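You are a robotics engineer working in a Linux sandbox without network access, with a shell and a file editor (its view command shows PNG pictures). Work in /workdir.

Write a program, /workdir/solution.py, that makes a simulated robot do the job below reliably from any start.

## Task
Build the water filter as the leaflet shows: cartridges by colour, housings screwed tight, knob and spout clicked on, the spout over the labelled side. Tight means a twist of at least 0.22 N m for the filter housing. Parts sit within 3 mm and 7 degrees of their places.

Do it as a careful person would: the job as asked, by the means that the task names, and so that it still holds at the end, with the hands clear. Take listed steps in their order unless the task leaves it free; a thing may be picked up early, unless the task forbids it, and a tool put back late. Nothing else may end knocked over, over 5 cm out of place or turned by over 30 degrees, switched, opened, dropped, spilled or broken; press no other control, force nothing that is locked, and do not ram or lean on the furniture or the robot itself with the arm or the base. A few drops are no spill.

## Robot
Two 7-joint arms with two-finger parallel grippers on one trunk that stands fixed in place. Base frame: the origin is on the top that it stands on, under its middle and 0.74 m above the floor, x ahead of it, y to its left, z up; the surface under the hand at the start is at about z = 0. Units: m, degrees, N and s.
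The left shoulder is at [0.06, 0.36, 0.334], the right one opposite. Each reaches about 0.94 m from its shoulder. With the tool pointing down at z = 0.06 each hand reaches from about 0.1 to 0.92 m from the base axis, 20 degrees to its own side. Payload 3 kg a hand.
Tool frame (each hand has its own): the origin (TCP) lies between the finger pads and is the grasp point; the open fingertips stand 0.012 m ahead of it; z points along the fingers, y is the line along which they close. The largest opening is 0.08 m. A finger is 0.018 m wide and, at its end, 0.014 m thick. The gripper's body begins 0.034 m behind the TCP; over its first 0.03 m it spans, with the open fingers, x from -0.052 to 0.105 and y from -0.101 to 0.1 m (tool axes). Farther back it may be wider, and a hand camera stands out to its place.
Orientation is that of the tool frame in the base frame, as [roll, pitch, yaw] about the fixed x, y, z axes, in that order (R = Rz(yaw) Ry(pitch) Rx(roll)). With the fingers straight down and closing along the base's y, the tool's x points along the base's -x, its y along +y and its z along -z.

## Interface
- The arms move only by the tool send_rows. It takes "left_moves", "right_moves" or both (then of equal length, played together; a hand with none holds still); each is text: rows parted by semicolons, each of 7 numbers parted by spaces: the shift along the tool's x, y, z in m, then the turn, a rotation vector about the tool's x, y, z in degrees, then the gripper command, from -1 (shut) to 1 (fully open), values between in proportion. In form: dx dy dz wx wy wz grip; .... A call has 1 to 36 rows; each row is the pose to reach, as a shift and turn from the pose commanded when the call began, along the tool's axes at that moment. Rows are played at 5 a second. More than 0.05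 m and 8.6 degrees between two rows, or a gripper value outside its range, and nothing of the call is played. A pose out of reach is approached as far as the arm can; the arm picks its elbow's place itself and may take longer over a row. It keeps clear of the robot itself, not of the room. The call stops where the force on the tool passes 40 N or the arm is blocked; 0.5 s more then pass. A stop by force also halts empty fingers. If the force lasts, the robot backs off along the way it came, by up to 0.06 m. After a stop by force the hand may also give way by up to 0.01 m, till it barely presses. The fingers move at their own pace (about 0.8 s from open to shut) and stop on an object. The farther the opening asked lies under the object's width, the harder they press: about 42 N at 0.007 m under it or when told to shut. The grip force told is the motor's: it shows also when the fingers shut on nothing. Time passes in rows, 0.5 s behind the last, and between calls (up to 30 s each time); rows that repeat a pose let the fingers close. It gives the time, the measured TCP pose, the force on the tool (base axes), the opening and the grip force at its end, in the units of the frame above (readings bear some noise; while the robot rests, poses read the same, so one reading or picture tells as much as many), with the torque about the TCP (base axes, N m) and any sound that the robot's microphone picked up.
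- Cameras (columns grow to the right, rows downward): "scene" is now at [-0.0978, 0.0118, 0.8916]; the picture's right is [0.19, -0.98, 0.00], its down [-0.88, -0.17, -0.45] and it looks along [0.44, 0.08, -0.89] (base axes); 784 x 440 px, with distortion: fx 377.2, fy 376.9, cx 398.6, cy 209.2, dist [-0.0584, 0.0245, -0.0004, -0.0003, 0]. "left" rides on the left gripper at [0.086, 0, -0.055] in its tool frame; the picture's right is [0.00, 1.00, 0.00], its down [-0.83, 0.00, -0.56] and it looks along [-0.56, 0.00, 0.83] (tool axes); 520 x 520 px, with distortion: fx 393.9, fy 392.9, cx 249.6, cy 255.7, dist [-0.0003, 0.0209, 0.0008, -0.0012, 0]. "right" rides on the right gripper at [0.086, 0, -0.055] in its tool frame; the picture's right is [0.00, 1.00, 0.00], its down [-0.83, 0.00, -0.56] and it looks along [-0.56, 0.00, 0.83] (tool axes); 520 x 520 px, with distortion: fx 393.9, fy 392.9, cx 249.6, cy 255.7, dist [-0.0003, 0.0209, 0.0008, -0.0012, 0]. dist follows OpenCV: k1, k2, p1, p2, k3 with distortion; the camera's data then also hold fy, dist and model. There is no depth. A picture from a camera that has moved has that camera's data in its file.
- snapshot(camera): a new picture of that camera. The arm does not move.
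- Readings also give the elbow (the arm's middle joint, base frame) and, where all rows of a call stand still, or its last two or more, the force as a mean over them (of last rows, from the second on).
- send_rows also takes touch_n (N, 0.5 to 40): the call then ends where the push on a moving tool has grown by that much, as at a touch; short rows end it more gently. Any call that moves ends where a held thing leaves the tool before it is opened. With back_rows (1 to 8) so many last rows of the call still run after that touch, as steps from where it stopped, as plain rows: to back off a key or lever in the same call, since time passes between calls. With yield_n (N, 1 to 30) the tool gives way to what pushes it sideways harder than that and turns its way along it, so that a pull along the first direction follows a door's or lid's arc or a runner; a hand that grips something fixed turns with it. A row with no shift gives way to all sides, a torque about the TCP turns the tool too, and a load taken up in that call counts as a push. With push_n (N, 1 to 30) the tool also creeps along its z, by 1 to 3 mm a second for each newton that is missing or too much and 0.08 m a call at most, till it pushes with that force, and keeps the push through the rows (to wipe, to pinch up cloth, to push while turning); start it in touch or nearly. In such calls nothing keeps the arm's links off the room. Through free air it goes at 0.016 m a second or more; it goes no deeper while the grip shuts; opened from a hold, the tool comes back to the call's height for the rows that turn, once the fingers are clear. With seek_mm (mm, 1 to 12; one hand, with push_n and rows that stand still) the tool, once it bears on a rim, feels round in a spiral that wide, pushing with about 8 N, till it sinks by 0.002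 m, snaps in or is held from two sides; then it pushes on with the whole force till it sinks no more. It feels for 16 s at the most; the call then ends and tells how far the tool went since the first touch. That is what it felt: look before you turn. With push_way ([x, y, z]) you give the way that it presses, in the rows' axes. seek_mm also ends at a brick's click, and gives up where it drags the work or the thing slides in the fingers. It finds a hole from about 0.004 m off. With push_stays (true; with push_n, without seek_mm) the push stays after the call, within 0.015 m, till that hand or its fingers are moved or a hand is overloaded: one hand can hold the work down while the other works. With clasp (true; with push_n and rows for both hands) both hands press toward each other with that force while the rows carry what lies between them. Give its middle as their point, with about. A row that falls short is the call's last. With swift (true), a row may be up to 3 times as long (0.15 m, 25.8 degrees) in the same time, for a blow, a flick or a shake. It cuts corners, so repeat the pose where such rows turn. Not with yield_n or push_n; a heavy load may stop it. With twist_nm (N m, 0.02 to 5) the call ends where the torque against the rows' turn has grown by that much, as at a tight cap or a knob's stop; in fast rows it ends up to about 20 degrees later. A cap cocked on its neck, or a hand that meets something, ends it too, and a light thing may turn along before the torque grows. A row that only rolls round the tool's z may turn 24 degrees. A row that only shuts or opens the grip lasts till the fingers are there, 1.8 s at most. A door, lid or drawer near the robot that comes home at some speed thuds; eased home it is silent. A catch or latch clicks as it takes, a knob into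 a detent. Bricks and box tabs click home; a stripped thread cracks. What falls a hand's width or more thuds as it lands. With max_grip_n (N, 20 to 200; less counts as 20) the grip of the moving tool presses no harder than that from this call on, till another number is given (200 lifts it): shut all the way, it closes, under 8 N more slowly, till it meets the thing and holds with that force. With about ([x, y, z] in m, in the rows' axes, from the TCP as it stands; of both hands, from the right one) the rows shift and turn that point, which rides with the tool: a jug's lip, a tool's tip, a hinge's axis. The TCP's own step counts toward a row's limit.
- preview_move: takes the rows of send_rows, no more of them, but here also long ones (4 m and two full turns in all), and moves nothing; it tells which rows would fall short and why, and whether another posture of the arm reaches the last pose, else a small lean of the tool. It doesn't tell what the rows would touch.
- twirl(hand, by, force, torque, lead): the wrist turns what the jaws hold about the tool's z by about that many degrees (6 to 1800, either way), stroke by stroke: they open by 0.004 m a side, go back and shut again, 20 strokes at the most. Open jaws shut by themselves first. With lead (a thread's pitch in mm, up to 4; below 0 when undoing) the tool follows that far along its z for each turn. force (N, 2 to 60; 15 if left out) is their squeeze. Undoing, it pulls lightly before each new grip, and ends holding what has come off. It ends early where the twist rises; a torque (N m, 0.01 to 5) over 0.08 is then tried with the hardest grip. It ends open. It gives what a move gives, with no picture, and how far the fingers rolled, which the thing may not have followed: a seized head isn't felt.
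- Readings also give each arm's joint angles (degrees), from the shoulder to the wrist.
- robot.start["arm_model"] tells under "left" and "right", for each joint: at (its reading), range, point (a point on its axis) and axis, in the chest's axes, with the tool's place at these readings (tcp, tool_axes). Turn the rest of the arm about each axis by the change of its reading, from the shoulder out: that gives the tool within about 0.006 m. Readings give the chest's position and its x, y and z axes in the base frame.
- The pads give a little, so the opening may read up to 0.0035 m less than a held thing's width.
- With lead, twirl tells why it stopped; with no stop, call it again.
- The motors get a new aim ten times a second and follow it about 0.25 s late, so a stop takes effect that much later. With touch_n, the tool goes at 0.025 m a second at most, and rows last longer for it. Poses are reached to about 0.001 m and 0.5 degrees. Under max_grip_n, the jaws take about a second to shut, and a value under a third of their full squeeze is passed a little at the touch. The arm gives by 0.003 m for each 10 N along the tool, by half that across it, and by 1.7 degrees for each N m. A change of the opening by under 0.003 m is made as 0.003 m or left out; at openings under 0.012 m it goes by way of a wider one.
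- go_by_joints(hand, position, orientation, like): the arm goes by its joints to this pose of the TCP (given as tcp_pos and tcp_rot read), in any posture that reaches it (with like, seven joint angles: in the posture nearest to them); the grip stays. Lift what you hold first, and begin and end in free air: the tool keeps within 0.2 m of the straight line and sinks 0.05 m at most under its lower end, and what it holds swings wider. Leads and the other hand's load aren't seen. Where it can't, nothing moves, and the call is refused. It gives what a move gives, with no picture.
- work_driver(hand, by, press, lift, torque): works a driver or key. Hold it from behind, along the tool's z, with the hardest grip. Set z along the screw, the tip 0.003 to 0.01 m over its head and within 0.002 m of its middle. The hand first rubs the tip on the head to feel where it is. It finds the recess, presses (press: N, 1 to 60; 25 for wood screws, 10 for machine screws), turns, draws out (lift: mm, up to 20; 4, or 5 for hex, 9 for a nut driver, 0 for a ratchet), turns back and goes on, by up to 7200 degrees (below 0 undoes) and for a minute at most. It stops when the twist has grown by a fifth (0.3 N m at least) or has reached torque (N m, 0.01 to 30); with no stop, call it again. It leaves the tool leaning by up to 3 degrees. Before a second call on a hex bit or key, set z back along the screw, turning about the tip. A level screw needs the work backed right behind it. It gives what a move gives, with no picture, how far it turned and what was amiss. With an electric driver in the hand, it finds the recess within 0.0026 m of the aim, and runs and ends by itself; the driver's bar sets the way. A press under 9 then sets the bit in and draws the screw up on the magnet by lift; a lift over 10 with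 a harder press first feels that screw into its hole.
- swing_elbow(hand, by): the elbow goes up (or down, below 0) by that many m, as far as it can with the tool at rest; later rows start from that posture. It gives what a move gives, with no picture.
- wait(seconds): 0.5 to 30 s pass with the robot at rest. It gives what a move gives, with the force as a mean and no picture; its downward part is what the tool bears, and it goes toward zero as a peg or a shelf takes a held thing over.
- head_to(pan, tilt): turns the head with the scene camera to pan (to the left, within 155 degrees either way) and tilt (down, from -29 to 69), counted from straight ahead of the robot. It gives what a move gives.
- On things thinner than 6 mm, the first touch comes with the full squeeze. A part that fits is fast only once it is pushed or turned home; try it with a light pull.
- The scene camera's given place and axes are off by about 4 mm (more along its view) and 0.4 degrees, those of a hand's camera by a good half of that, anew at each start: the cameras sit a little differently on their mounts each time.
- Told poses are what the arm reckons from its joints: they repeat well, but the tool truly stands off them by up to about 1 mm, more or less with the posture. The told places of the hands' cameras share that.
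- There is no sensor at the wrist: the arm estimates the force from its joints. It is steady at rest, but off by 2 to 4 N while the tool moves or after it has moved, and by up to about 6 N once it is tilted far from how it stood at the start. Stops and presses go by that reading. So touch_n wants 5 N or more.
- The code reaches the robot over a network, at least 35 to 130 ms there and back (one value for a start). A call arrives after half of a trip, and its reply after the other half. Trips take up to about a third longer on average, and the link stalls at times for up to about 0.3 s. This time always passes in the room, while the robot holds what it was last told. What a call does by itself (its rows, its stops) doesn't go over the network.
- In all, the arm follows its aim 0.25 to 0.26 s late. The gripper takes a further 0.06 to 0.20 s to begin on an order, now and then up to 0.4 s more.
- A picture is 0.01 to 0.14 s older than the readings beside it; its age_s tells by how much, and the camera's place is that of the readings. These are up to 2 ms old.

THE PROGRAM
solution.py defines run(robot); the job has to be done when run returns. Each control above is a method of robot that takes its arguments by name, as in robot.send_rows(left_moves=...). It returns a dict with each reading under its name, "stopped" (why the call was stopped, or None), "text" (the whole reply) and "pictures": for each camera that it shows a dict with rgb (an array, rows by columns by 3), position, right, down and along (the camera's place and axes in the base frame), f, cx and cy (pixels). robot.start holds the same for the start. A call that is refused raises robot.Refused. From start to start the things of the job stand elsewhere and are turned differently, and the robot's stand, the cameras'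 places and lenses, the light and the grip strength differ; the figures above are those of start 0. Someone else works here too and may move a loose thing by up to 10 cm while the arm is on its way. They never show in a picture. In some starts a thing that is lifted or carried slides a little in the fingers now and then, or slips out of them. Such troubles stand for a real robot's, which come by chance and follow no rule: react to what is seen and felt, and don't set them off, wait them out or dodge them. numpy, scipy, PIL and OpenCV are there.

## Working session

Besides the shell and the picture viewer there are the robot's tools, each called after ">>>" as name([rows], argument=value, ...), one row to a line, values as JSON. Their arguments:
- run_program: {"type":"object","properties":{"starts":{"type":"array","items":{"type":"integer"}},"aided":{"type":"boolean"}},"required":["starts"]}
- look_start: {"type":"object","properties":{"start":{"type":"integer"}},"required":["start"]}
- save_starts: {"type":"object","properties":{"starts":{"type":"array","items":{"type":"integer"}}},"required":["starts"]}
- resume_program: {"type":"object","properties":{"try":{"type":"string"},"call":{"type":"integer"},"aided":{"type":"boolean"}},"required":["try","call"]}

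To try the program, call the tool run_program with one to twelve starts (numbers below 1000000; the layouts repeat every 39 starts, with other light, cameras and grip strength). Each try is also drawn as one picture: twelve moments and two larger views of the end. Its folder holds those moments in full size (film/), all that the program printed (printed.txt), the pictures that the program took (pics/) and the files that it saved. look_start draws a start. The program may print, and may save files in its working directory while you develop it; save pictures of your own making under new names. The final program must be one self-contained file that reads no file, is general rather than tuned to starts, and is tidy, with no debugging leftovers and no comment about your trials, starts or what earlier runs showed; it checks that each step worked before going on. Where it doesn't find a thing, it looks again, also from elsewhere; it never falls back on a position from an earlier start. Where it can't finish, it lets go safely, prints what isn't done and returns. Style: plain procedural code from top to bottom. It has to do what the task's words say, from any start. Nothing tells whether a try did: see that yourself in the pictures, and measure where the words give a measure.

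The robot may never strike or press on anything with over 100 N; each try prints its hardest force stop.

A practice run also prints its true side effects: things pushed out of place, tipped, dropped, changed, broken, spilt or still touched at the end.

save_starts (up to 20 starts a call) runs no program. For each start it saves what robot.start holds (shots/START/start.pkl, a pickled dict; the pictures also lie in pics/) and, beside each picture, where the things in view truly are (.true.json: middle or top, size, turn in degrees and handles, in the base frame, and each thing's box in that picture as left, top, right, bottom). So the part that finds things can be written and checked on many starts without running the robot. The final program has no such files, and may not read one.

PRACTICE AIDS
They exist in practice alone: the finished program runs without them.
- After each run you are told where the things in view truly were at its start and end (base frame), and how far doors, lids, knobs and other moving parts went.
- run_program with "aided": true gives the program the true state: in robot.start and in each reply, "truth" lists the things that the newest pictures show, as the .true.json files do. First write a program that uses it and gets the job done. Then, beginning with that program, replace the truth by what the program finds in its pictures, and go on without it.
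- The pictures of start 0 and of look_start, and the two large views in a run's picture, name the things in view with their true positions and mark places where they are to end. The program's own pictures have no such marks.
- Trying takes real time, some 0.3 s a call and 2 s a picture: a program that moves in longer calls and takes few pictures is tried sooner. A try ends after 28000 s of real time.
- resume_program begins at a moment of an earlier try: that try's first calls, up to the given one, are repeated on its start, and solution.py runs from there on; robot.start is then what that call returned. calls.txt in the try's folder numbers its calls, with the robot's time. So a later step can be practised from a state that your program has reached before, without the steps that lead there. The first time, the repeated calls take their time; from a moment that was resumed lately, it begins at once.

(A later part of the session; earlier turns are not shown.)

```bash
cd /workdir && wc -l src/*.py dev/hooks.py && cat src/p1*.py src/p2*.py
```

```text
  217 src/p1.py
  109 src/p2.py
   92 src/p3.py
  191 src/p4.py
  200 src/p5.py
  257 src/p6.py
  105 src/p7.py
  324 src/p8.py
   66 dev/hooks.py
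 1561 total
"""Build the water filter in the leaflet's order: rings, cartridges, housings, knob, spout.

Things are found by their colours in overhead pictures and measured by fitting their outlines to
close pictures. Every move is checked against a model of the table, the things and the robot.
Poses are 4 x 4 matrices in the base frame; lengths are in metres and angles in degrees.
"""
import itertools
import time

import cv2
import numpy as np
from scipy.sparse.csgraph import dijkstra
from scipy.spatial.transform import Rotation

state = {}
things = {}


class Trouble(Exception):
    """A step did not go as planned."""


# ---------------------------------------------------------------------------------- geometry

X, Y, Z = 0, 1, 2
inverse = np.linalg.inv


def length(vectors):
    return np.sqrt(np.einsum('...i,...i', vectors, vectors))


def ramp(value, low, high):
    return np.clip((value - low) / (high - low), 0, 1)


def shift(x=0.0, y=0.0, z=0.0):
    offset = np.stack(np.broadcast_arrays(x, y, z), -1)
    pose = np.zeros(offset.shape[:-1] + (4, 4)) + np.eye(4)
    pose[..., :3, 3] = offset
    return pose


def turn(axis, degrees):
    angle = np.radians(degrees)
    i, j = (axis + 1) % 3, (axis + 2) % 3
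    pose = np.zeros(np.shape(angle) + (4, 4)) + np.eye(4)
    pose[..., i, i] = pose[..., j, j] = np.cos(angle)
    pose[..., j, i] = np.sin(angle)
    pose[..., i, j] = -np.sin(angle)
    return pose


def as_pose(motion):
    """The pose of six numbers: a shift and a rotation vector."""
    pose = shift(*motion[:3])
    pose[:3, :3] = Rotation.from_rotvec(np.radians(motion[3:])).as_matrix()
    return pose


def as_motion(pose):
    return np.r_[pose[:3, 3], np.degrees(Rotation.from_matrix(pose[:3, :3]).as_rotvec())]


def roll_pitch_yaw(pose):
    yaw = np.arctan2(pose[Y, X], pose[X, X])
    rest = turn(Z, -np.degrees(yaw)) @ pose
    return np.degrees([np.arctan2(-rest[Y, Z], rest[Y, Y]), np.arctan2(-rest[Z, X], rest[X, X]), yaw]).tolist()


def apply(pose, points):
    return points @ np.swapaxes(pose[..., :3, :3], -1, -2) + pose[..., None, :3, 3]


def tilt_of(pose):
    return np.degrees(np.arccos(np.clip(pose[Z, Z], -1, 1)))


def grid(xs, ys, zs):
    return np.stack(np.meshgrid(xs, ys, zs, indexing='ij'), -1).reshape(-1, 3).astype(float)


def circles(*rims, x=0.0, y=0.0, count=40):
    """Points on level circles, each given as (radius, height)."""
    angle = np.linspace(0, 2 * np.pi, count, endpoint=False)
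    return np.vstack([np.c_[x + r * np.cos(angle), y + r * np.sin(angle), z + 0 * angle]
                      for r, z in rims])


def block(xs, ys, zs, frame=np.eye(4)):
    """A solid is (pose, half sizes, radius): a block has no radius, a rod no half width."""
    low, high = np.sort([xs, ys, zs], 1).T
    return frame @ shift(*(low + high) / 2), (high - low) / 2, 0.0


def rod(radius, zs, x=0.0, y=0.0, frame=np.eye(4)):
    return frame @ shift(x, y, np.mean(zs)), np.array([0, 0, np.ptp(zs) / 2]), radius


def placed(pose, solids):
    return [(pose @ frame, half, radius) for frame, half, radius in solids]


def skin(solids, gap=0.013):
    """Points on the surfaces of solids."""
    found = []
    for frame, half, radius in solids:
        xs, ys, zs = (np.linspace(-h, h, int(2 * h / gap) + 2) for h in half)
        if radius:
            points = circles(*[(radius, z) for z in zs], count=int(6.3 * radius / gap) + 4)
        else:
            points = grid(xs, ys, zs)
            points = points[np.isclose(abs(points), half).any(1)]
        found.append(apply(frame, points))
    return np.vstack(found)


def distance(points, solids, most=0.12):
    """How far each point is from the nearest solid, up to a limit; below zero inside."""
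    flat = points.reshape(-1, 3)
    least = np.full(len(flat), most)
    low, high = flat.min(0) - most, flat.max(0) + most
    frames, halves, radii = map(np.array, zip(*solids))
    extent = np.einsum('nij,nj->ni', abs(frames[:, :3, :3]), halves) + radii[:, None]
    near = ((frames[:, :3, 3] + extent > low) & (frames[:, :3, 3] - extent < high)).all(1)
    for frame, half, radius in zip(frames[near], halves[near], radii[near]):
        x, y, z = abs(frame[:3, :3].T @ (flat - frame[:3, 3]).T) - half[:, None]
        side = np.sqrt(np.maximum(x, 0) ** 2 + np.maximum(y, 0) ** 2) + np.minimum(np.maximum(x, y), 0) - radius
        gap = np.sqrt(np.maximum(side, 0) ** 2 + np.maximum(z, 0) ** 2) + np.minimum(np.maximum(side, z), 0)
        least = np.minimum(least, gap)
    return least.reshape(points.shape[:-1])


def first_hit(origin, directions, solids, grow):
    """How far rays of unit length run before they enter one of the grown solids."""
    nearest = np.full(len(directions), np.inf)
    for frame, half, radius in solids:
        start = (origin - frame[:3, 3]) @ frame[:3, :3]
        way = frame[:3, :3].T @ directions.T + 1e-12
        size = half + grow + [radius, radius, 0]
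        middle, reach = -start[:, None] / way, abs(size[:, None] / way)
        enter, leave = (middle - reach).max(0), (middle + reach).min(0)
        if radius:
            square = way[X] ** 2 + way[Y] ** 2
            middle = -(start[:2] @ way[:2]) / square
            inside = middle ** 2 + (size[X] ** 2 - start[:2] @ start[:2]) / square
            reach = np.sqrt(inside.clip(0))
            enter, leave = np.maximum(enter, middle - reach), np.minimum(leave, middle + reach)
        nearest = np.where((enter < leave) & (enter > 0), np.minimum(nearest, enter), nearest)
    return nearest


# ---------------------------------------------------------------------------------- the parts
# A part's frame has its origin in the middle of its underside as it is fitted, z up.

NECKS = (-0.135, -0.05, 0.035)
SOCKET, STEM = 0.105, 0.152
COLOURS = ('beige', 'black', 'blue')
RINGS_ON_BOARD = (-0.110, -0.023, 0.064)
SPOUT_ON_BOARD = shift(0.124, 0.010, 0.0125) @ turn(Y, 3)
ARCH = shift(0.035, 0, 0.125)
LEAFLET_FRONT = shift(-0.096, 0, 0.002) @ turn(Y, 28)
SIZE = {'ring': (0.0285, 0.005), 'cartridge': (0.0185, 0.112), 'housing': (0.0285, 0.13),
        'knob': (0.014, 0.02)}

SOLIDS = {
    'base': [block((-0.178, 0.178), (-0.043, 0.043), (0, 0.035)),
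             *[rod(0.023, (0.036, 0.053), x) for x in NECKS],
             *[rod(0.006, (0.036, 0.063), x) for x in NECKS],
             rod(0.0105, (0.036, 0.058), SOCKET), rod(0.011, (0.036, 0.044), STEM),
             rod(0.003, (0.044, 0.055), STEM)],
    'board': [block((-0.15, 0.15), (-0.04, 0.04), (0, 0.012)),
              block((-0.142, 0.096), (-0.014, 0.014), (0.012, 0.02)),
              rod(0.0095, (0.012, 0.032), 0.124, 0.010)],
    'leaflet': [block((0, 0.1), (-0.21, 0.21), (0, 0.297), LEAFLET_FRONT)],
    'ring': [rod(0.0275, (0.0005, 0.0045))],
    'cartridge': [rod(0.018, (0, 0.112)), rod(0.0185, (0.107, 0.112))],
    'housing': [rod(0.0285, (0, 0.02)), rod(0.0265, (0.02, 0.113)), rod(0.028, (0.113, 0.126)),
                rod(0.024, (0.126, 0.13))],
    'knob': [rod(0.0135, (0, 0.016)), rod(0.01, (0.016, 0.02))],
    'spout': [rod(0.005, (0, 0.125)), rod(0.009, (0.02, 0.043)), rod(0.005, (0.11, 0.125), 0.07),
              *[rod(0.005, (-0.007, 0.007), -0.0345, 0, ARCH @ turn(Y, a))
                for a in np.arange(11.25, 180, 22.5)]],
}


def rounded_rectangle(half_x, half_y, radius, z):
    return np.vstack([circles((radius, z), x=x * (half_x - radius), y=y * (half_y - radius), count=12)
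                      for x in (-1, 1) for y in (-1, 1)])


# Each set of points stands for the outline of its convex hull.
OUTLINES = {
    'base': [np.vstack([rounded_rectangle(0.18, 0.045, 0.004, z) for z in (0.004, 0.032)]
                       + [rounded_rectangle(0.1777, 0.0426, 0.002, z) for z in (0, 0.036)]),
             *[circles((0.023, 0.036), (0.023, 0.051), (0.022, 0.052), x=x) for x in NECKS],
             *[grid([x - 0.016, x + 0.016], [-0.04, -0.032], [0.0362]) for x in NECKS[1:]],
             circles((0.0106, 0.036), (0.0106, 0.0578), x=SOCKET),
             circles((0.011, 0.036), (0.011, 0.044), x=STEM),
             circles((0.003, 0.044), (0.003, 0.054), (0.002, 0.055), x=STEM)],
    'board': [grid([-0.15, 0.15], [-0.04, 0.04], [0, 0.012])],
    'ring': [circles((0.027, 0), (0.0282, 0.0011), (0.0282, 0.0039), (0.027, 0.005))],
    'cartridge': [circles((0.017, 0), (0.0184, 0.0015), (0.0184, 0.007)),
                  circles((0.0184, 0.105), (0.0184, 0.1105), (0.017, 0.112)),
                  circles((0.0178, 0.007), (0.0178, 0.105)),
                  *[circles((radius, z)) for radius in (0.0079, 0.017) for z in (0, 0.112)]],
    'housing': [circles((0.0283, 0), (0.0283, 0.02)), circles((0.0266, 0.02), (0.0266, 0.1122)),
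                circles((0.0277, 0.1122), (0.0277, 0.1257), (0.0238, 0.13)), circles((0.0238, 0.13))],
    'knob': [circles((0.0137, 0), (0.0137, 0.016), (0.0109, 0.02)), circles((0.0109, 0.02))],
    'leaflet': [apply(LEAFLET_FRONT, grid(0, [-0.21, 0.21], [0, 0.297]))],
    'spout': [circles((0.009, 0.02), (0.009, 0.043)), circles((0.009, 0.043)),
              circles((0.005, 0.045), (0.005, 0.125)), circles((0.005, 0.11), (0.005, 0.125), x=0.07),
              *[apply(ARCH @ turn(Y, np.array([a, a + 22.5])),
                      circles((0.005, 0), x=-0.035, count=16)).reshape(-1, 3)
                for a in np.arange(0, 180, 22.5)]],
}


# ---------------------------------------------------------------------------------- the robot's shape

HANDS = ('left', 'right')
OTHER = {'left': 'right', 'right': 'left'}
MIRROR = {'left': -1, 'right': 1}
UPPER_ARM, FOREARM, HAND = np.array([[0.0825, 0, 0.316], [-0.0825, 0, 0.384], [-0.088, 0, 0.207]])
JOINT_AXES = (Z, Y, Z, Y, Z, Y, Z)
JOINT_OFFSETS = {3: UPPER_ARM, 4: FOREARM, 6: HAND}
LOWEST = np.array([-164, -99, -164, 35, -164, -33, -209])
HIGHEST = np.array([164, 99, 164, 174, 164, 179, 119])
PARKED = np.array([25., -22, -45, 90, 0, 100, -30])
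OVERHEAD = np.array([0., -19, 0, 117, 0, 117, 0])
ASIDE = np.array([[23., 7, 0, 91, 18, 122, 27], [-20, -5, 0, 105, -15, 122, 60]])
FINGERTIP = 0.013
STAND = [rod(0.025, (0, 0.8), frame=turn(Y, -6.8)), rod(0.05, (0, 0.1)),
         *[block((-0.1, 0.12), (y - 0.1, y + 0.1), (0, 0.03)) for y in (-0.36, 0.36)]]

# Balls that cover an arm: link, centre in the link's frame, radius.
BALLS = np.array([
    [0, 0, 0, -0.27, 0.085], [0, -0.08, 0, -0.28, 0.08], [1, 0, 0, -0.17, 0.06],
    [1, 0, -0.03, -0.09, 0.06], [1, 0, -0.07, 0, 0.062], [1, 0, 0, 0, 0.06], [2, 0, 0.07, 0, 0.062],
    [2, 0, 0.035, 0.08, 0.06], [2, 0, 0, 0.16, 0.058], [3, 0, 0, 0.23, 0.058],
    [3, 0.045, 0.03, 0.28, 0.058], [3, 0.0825, 0.055, 0.316, 0.056], [4, 0, -0.055, 0, 0.056],
    [4, -0.045, -0.03, 0.04, 0.058], [4, -0.0825, 0, 0.1, 0.058], [5, 0, 0, -0.22, 0.058],
    [5, 0, 0.04, -0.17, 0.045], [5, 0, 0.07, -0.115, 0.04], [5, 0, 0.08, -0.06, 0.04],
    [5, 0, 0.075, 0, 0.055], [6, 0, 0, 0, 0.055], [6, -0.088, 0, -0.035, 0.05],
    [6, -0.088, 0, 0.02, 0.05], [7, 0, 0, -0.13, 0.047], [7, 0, 0.075, -0.11, 0.03],
    [7, 0, -0.075, -0.11, 0.03], [7, 0, 0.077, -0.06, 0.032], [7, 0, -0.077, -0.06, 0.032],
    [7, 0, 0.035, -0.065, 0.034], [7, 0, -0.035, -0.065, 0.034], [7, -0.03, 0, -0.06, 0.028],
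    [7, 0.093, 0, -0.065, 0.028], [7, 0.05, 0, -0.08, 0.018], [7, 0, 0.048, -0.012, 0.026],
    [7, 0, -0.048, -0.012, 0.026], [7, 0, 0, -0.01, 0.026]])
BALL_LINK, BALL_RADIUS = BALLS[:, 0].astype(int), BALLS[:, 4]

GRIPPER_BODY = [block((-0.022, 0.022), (-0.102, 0.102), (-0.034, -0.115)),
                block((-0.052, -0.022), (-0.018, 0.018), (-0.04, -0.08)),
                block((0.07, 0.113), (-0.016, 0.016), (-0.042, -0.088)),
                block((0.022, 0.07), (-0.012, 0.012), (-0.06, -0.095))]


def fingers(opening):
    finger = [block((-0.009, 0.009), (0, 0.015), (-0.009, FINGERTIP)),
              block((-0.0105, 0.0105), (-0.012, 0), (-0.03, 0), shift(0, 0.015, -0.008) @ turn(X, 27))]
    return placed(shift(y=opening / 2), finger) + placed(turn(Z, 180) @ shift(y=opening / 2), finger)


def links(hand, posture):
    """The frames of an arm's eight links; the last is the tool's."""
    frames = [shift(0.06, -0.36 * MIRROR[hand], 0.334) + np.zeros(np.shape(posture)[:-1] + (4, 4))]
    for joint, axis in enumerate(JOINT_AXES):
        step = turn(axis, posture[..., joint] * (MIRROR[hand] if axis == Z else 1))
        step[..., :3, 3] = JOINT_OFFSETS.get(joint, 0)
        frames.append(frames[-1] @ step)
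    return np.stack(frames, -3)


def tool_at(hand, posture):
    return links(hand, posture)[..., -1, :, :]


def arm_balls(hand, posture):
    frames = links(hand, posture)[..., BALL_LINK, :3, :]
    return np.einsum('...nij,nj->...ni', frames[..., :3], BALLS[:, 1:4]) + frames[..., 3]


def postures(hand, tool):
    """The postures that reach a tool pose, for the last joint in steps of four degrees."""
    mirror = MIRROR[hand]
    last = np.arange(LOWEST[6] + 3, HIGHEST[6], 4.0)
    wrist = tool @ turn(Z, -mirror * last) @ shift(*-HAND)
    reach = wrist[:, :3, 3] - [0.06, -0.36 * mirror, 0.334]
    upper, fore = length(UPPER_ARM), length(FOREARM)
    cosine = (length(reach) ** 2 - upper ** 2 - fore ** 2) / (2 * upper * fore)
    elbow = np.degrees(np.arccos(cosine.clip(-1, 1)) + np.arctan2(UPPER_ARM[X], UPPER_ARM[Z])
                       - np.arctan2(FOREARM[X], FOREARM[Z]))
    in_forearm = turn(Y, -elbow)[:, :3, :3] @ UPPER_ARM + FOREARM
    in_wrist = np.einsum('nji,nj->ni', wrist[:, :3, :3], reach)
    sine = -in_wrist[:, Y] / in_forearm[:, X]
    possible = (abs(cosine) < 1) & (abs(sine) < 1)
    angle = np.degrees(np.arcsin(sine.clip(-1, 1)))
    found = []
    for roll, flip in itertools.product((angle, 180 - angle), (1, -1)):
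        bend = np.degrees(np.arctan2(in_forearm[:, X] * np.cos(np.radians(roll)), in_forearm[:, Z])
                          - np.arctan2(in_wrist[:, X], in_wrist[:, Z]))
        arm = wrist @ turn(Y, -bend) @ turn(Z, -roll) @ turn(Y, -elbow)
        shoulder = np.degrees([mirror * np.arctan2(flip * arm[:, Y, Z], flip * arm[:, X, Z]),
                               flip * np.arccos(arm[:, Z, Z].clip(-1, 1)),
                               mirror * np.arctan2(flip * arm[:, Z, Y], -flip * arm[:, Z, X])])
        posture = (np.c_[shoulder.T, elbow, mirror * roll, bend, last] - LOWEST) % 360 + LOWEST
        found.append(posture[possible & (posture < HIGHEST).all(1)])
    return np.vstack(found)


def follow(hand, posture, goal):
    """Where the least joint motion leads on a short way to the goal, and whether it arrives."""
    signs = np.array([MIRROR[hand] if axis == Z else 1 for axis in JOINT_AXES])
    for _ in range(3):
        frames = links(hand, posture)[..., :3, :]
        tool = frames[..., -1, :, :]
        twist = sum(np.cross(tool[..., i], goal[..., :3, i]) for i in range(3)) / 2
        error = np.concatenate([goal[..., :3, 3] - tool[..., 3], 0.3 * twist], -1)
        axes = np.stack([frames[..., i + 1, :, axis] for i, axis in enumerate(JOINT_AXES)], -2)
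        axes = axes * signs[:, None]
        levers = tool[..., None, :, 3] - frames[..., 1:, :, 3]
        effect = np.concatenate([np.cross(axes, levers), 0.3 * axes], -1)
        normal = np.swapaxes(effect, -1, -2) @ effect + 1e-5 * np.eye(6)
        posture = posture + np.degrees(effect @ np.linalg.solve(normal, error[..., None]))[..., 0]
    return posture, length(error) < 0.002
```

```bash
cd /workdir && cat src/p3*.py src/p4*.py
```

```text
# ---------------------------------------------------------------------------------- moving the hands

def call(control, **arguments):
    state['reply'] = getattr(state['robot'], control)(**arguments)
    return state['reply']


def reading(hand, name):
    return np.array(state['reply'][f'{hand}_{name}'], float)


def joints(hand):
    return reading(hand, 'joint angles')


def tool_pose(hand):
    pose = shift(*reading(hand, 'tcp_pos'))
    pose[:3, :3] = Rotation.from_euler('xyz', reading(hand, 'tcp_rot'), degrees=True).as_matrix()
    return pose


def heard(*sounds):
    lines = [line for line in state['reply']['text'].splitlines() if line.startswith('heard')]
    return any(sound in line for sound in sounds for line in lines)


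def check_load(hand):
    """Notice a thing that has left the fingers, and keep the place of one that has not."""
    load = state['load']
    if load and load['hand'] == hand:
        if reading(hand, 'finger_gap') < min(load['gap'] - 0.002, 0.6 * load['gap']):
            state['load'] = None
            raise Trouble(f'the {load["name"]} left the fingers')
        things[load['name']]['pose'] = tool_pose(hand) @ load['hold']


def play(hand, motions, **options):
    """Play rows, each a motion from the present pose; tell why they were stopped, if so."""
    rows = ';'.join(' '.join(f'{n:.5f}' for n in (*motion, state['grip'][hand])) for motion in motions)
    stopped = call('send_rows', **{f'{hand}_moves': rows}, **options)['stopped']
    check_load(hand)
    return stopped


def set_fingers(hand, opening, **options):
    state['grip'][hand] = opening / 0.04 - 1
    play(hand, [np.zeros(6)], **options)


def slide(hand, goal, speed=0.16, **options):
    """Move the tool in a straight line; tell why it was stopped, if so."""
    motion = as_motion(inverse(tool_pose(hand)) @ goal)
    count = int(max(length(motion[:3]) * 5 / speed, length(motion[3:]) / 6)) + 1
    parts = np.arange(1, min(count, 36) + 1) / count
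    stopped = play(hand, [motion * part for part in parts], **options)
    return slide(hand, goal, speed, **options) if count > 36 and not stopped else stopped


def reach(hand, goal, speed=0.16, within=0.002, tip=np.zeros(3)):
    """Move through free air, and correct until the tip, given in the tool's frame, is in place."""
    for _ in range(3):
        if slide(hand, goal, speed):
            raise Trouble('the hand met something on its way')
        miss = length(apply(tool_pose(hand), tip[None]) - apply(goal, tip[None]))[0]
        if miss < within:
            return
    if miss > 0.003:
        raise Trouble('the hand fell short of its goal')


def lower_to_touch(hand, goal, force=7, speed=0.02):
    """Move toward the goal until something is felt; tell how far above the goal that was."""
    slide(hand, goal, speed, touch_n=force)
    return tool_pose(hand)[Z, 3] - goal[Z, 3]


def swing(hand, posture):
    """Go straight in joint space, in legs on which the tool keeps near a straight line."""
    start = joints(hand)
    path = tool_at(hand, np.linspace(start, posture, 9))[:, :3, 3]
    stray = length(path - np.linspace(path[0], path[-1], 9)).max()
    if stray > 0.16 or path[:, Z].min() < min(path[0, Z], path[-1, Z]) - 0.035:
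        swing(hand, (start + posture) / 2)
        return swing(hand, posture)
    tool = tool_at(hand, posture)
    reply = call('go_by_joints', hand=hand, position=tool[:3, 3].tolist(),
                 orientation=roll_pitch_yaw(tool), like=posture.tolist())
    check_load(hand)
    if reply['stopped'] or length(tool_pose(hand)[:3, 3] - tool[:3, 3]) > 0.01:
        raise Trouble('the arm was stopped on its way')


# ---------------------------------------------------------------------------------- pictures

def project(view, points):
    """The pixels of points, and how far ahead of the camera they lie."""
    local = (points - view['pose'][:3, 3]) @ view['pose'][:3, :3]
    ahead = local[..., Z].clip(1e-4)
    x, y = local[..., X] / ahead, local[..., Y] / ahead
    k1, k2, p1, p2, k3 = view['dist']
    square = np.minimum(x * x + y * y, 4)
    radial = 1 + square * (k1 + square * (k2 + square * k3))
    u = x * radial + 2 * p1 * x * y + p2 * (square + 2 * x * x)
    v = y * radial + 2 * p2 * x * y + p1 * (square + 2 * y * y)
    return np.stack([view['f'] * u + view['cx'], view['fy'] * v + view['cy']], -1)


def in_frame(view, pixels):
    height, width = view['image'].shape[:2]
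    u, v = pixels[..., 0], pixels[..., 1]
    return (u > 2) & (u < width - 3) & (v > 2) & (v < height - 3)


def sample(view, image, points):
    """The picture's values at those of the points that lie in it."""
    pixels = project(view, points)
    u, v = np.rint(pixels[in_frame(view, pixels)]).astype(int).T
    return image[v, u]


def colour_maps(view):
    """How much each pixel is of each colour, judged against the table's wood in this camera."""
    red, green, blue = np.moveaxis(np.log(view['image'] + 4), -1, 0)
    colour = np.stack([red - blue, green - (red + blue) / 2, (red + green + blue) / 3], -1)
    if view['camera'] not in state['wood']:
        table = sample(view, colour, grid(np.arange(0.15, 0.7, 0.01), np.arange(-0.5, 0.5, 0.01), 0))
        state['wood'][view['camera']] = np.median(table[table[:, 0] > np.median(table[:, 0]) - 0.2], 0)
    warmth, tint, light = np.moveaxis(colour - state['wood'][view['camera']], -1, 0)
    slope = np.hypot(*np.gradient(light))
    maps = {'light': light, 'warmth': warmth, 'edge': ramp(slope, 0.04, 0.1),
            'black': ramp(light, -0.6, -1.0), 'dark': ramp(light, 0.25, -0.1),
            'red': cv2.dilate(ramp(tint, -0.04, -0.16) * ramp(warmth, -0.3, -0.1), np.ones((3, 3))),
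            'blue': ramp(warmth, -0.7, -1.0) * ramp(light, -1.7, -1.3),
            'grey': ramp(warmth, -0.22, -0.4) * ramp(warmth, -0.95, -0.75) * ramp(light, -1.2, -0.9),
            'beige': ramp(warmth, -0.45, -0.33) * ramp(tint - 0.12 * warmth, 0.005, 0.03)
            * ramp(light, -1.0, -0.6), 'wood': ramp(warmth, -0.3, -0.15)}
    maps['other'] = 1 - maps['wood']
    maps['pale'] = maps['other'] * ramp(light, 0.1, 0.4)
    return maps


def robot_solids(camera):
    """What of the robot may stand in a camera's view."""
    solids = list(STAND)
    for hand in HANDS:
        shown = (BALL_LINK < 7) | (hand != camera)
        solids += [rod(r, (-0.8 * r, 0.8 * r), frame=shift(*centre))
                   for centre, r in zip(arm_balls(hand, joints(hand))[shown], BALL_RADIUS[shown])]
        solids += placed(tool_pose(hand), fingers(reading(hand, 'finger_gap')))
    return solids


def take_picture(camera):
    time.sleep(0.2)
    picture = state['robot'].snapshot(camera=camera)['pictures'][camera]
    left, _, right = np.linalg.svd(np.column_stack([picture[k] for k in ('right', 'down', 'along')]))
    pose = shift(*picture['position'])
    pose[:3, :3] = left @ right
    view = {key: picture[key] for key in ('f', 'fy', 'cx', 'cy', 'dist')}
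    view.update(camera=camera, pose=pose @ state['mount'].get(camera, np.eye(4)),
                image=cv2.GaussianBlur(picture['rgb'].astype(np.float32), (0, 0), 0.7),
                robot=robot_solids(camera))
    view['maps'] = colour_maps(view)
    return view


def solids_of(names):
    return [solid for name in names
            for solid in placed(things[name]['pose'], SOLIDS[things[name]['kind']])]


def all_but(*names):
    return [name for name in things if name not in names]


# ---------------------------------------------------------------------------------- fitting outlines

def outline_points(view, kind, pose, hiding):
    """Points, in the thing's frame, on its visible outlines, with the outlines' normals."""
    points, normals = [], []
    for part in OUTLINES[kind]:
        pixels = project(view, apply(pose, part)).clip(-1e4, 1e4)
        corners = cv2.convexHull(pixels.astype(np.float32), returnPoints=False).ravel()
        ends = np.roll(corners, -1)
        sides = pixels[ends] - pixels[corners]
        run = np.r_[0, np.cumsum(length(sides))]
        at = np.arange(1.5, run[-1], max(3, run[-1] / 600))
        side = np.searchsorted(run, at, 'right') - 1
        share = ((at - run[side]) / length(sides[side]))[:, None]
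        points.append(part[corners[side]] * (1 - share) + part[ends[side]] * share)
        normals.append(sides[side, ::-1] * [1, -1] / length(sides[side])[:, None])
    points, normals = np.vstack(points), np.vstack(normals)
    origin = view['pose'][:3, 3]
    rays = apply(pose, points) - origin
    far = length(rays)
    rays /= far[:, None]
    shown = (in_frame(view, project(view, apply(pose, points)))
             & (first_hit(origin, rays, placed(pose, SOLIDS[kind]), -0.0006) > far - 0.002)
             & (first_hit(origin, rays, hiding + view['robot'], 0.0015) > far - 0.003))
    return points[shown], normals[shown]


def edge_strengths(view, pixels, normals, offsets):
    """How sharply the colour changes at these offsets along each normal."""
    along = np.r_[offsets[0] - 0.5, offsets, offsets[-1] + 0.5]
    line = (pixels[:, None] + along[:, None] * normals[:, None]).astype(np.float32)
    colours = cv2.remap(view['image'], line[..., 0], line[..., 1], cv2.INTER_CUBIC,
                        borderMode=cv2.BORDER_REPLICATE)
    change = colours[:, 2:] - colours[:, :-2]
    brightness = change.mean(-1)
    return np.hypot(brightness, 2 * length(change - brightness[..., None]))


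def best_guess(strengths, offsets, effects, now):
    """Search at random, ever more narrowly, for the change that lays most outline on edges."""
    gain = ramp(strengths, 2, 9) * (strengths >= cv2.dilate(strengths, np.ones((1, 9))) * 0.7)
    rows = np.arange(len(gain))[:, None]
    guesses = np.zeros((1, len(now)))
    for spread in (1.0, 0.6, 0.35, 0.2, 0.1, 0.05):
        guesses = np.repeat(guesses, 1500 // len(guesses), 0)
        guesses[1:] += state['random'].normal(0, spread, guesses[1:].shape)
        blurred = cv2.GaussianBlur(gain, (41, 1), 1 + 4 * spread)
        at = np.rint((effects @ guesses.T - offsets[0]) * 2).astype(int).clip(0, len(offsets) - 1)
        score = blurred[rows, at].mean(0) / blurred.max(1).mean().clip(1e-6)
        guesses = guesses[np.argsort(0.004 * length(guesses + now) ** 2 - score)[:30]]
    return guesses[0]


def fit(views, kind, pose, frame, spread, hiding, mount_spread=np.zeros(6)):
    """Fit a thing's outlines to pictures.

    The thing may shift and turn in the given frame, and the camera on its mount, by about the
    given spreads. Returns the thing's pose, the camera's correction and the share of the outline
    that lies on edges.
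    """
    spread = np.r_[spread, mount_spread]
    steps = np.diag(spread)[spread > 0]
    change = np.zeros(len(steps))

    def posed(change):
        motion = change @ steps
        return frame @ as_pose(motion[:6]) @ inverse(frame) @ pose, as_pose(motion[6:])

    def pixels_of(view, points, change):
        thing, mount = posed(change)
        return project(dict(view, pose=view['pose'] @ mount), apply(thing, points))

    for span in (45, 12, 4, 2.5, 2):
        offsets = np.arange(-span, span + 0.1, 0.5)
        strengths, effects = [], []
        for view in views:
            thing, mount = posed(change)
            points, normals = outline_points(dict(view, pose=view['pose'] @ mount), kind, thing, hiding)
            if len(points):
                pixels = pixels_of(view, points, change)
                strengths.append(edge_strengths(view, pixels, normals, offsets))
                effects.append(np.column_stack([
                    ((pixels_of(view, points, change + 0.01 * step) - pixels) * normals).sum(1) * 100
                    for step in np.eye(len(change))]))
        if sum(map(len, strengths)) < 12:
            return pose, np.eye(4), 0.0
        strengths, effects = np.vstack(strengths), np.vstack(effects)
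        if span > 5:
            scale = span / 45
            some = slice(None, None, len(strengths) // 400 + 1)
            change = change + scale * best_guess(strengths[some], offsets, effects[some] * scale,
                                                 change / scale * (span == 45))
            continue
        middle, before, after = strengths[:, 1:-1], strengths[:, :-2], strengths[:, 2:]
        peaks = middle * (middle >= after) * (middle > before) * np.exp(-(offsets[1:-1] / span) ** 2)
        at = np.arange(len(peaks)), peaks.argmax(1)
        bend = np.maximum(2 * middle[at] - before[at] - after[at], 1e-6)
        miss = offsets[1:-1][at[1]] + (0.25 * (after[at] - before[at]) / bend).clip(-0.5, 0.5)
        weight = ramp(peaks.max(1), 2, 7)
        step = np.zeros(len(change))
        for tolerance in (span / 2, span / 3, 0.7, 0.6):
            trust = weight / (1 + ((miss - effects @ step) / tolerance) ** 2) ** 2
            normal = effects.T @ (effects * trust[:, None]) + np.eye(len(change))
            step = np.linalg.solve(normal, effects.T @ (trust * miss) - change)
        change = change + step
    return *posed(change), float(np.mean(weight * np.exp(-(miss - effects @ step) ** 2)))
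```

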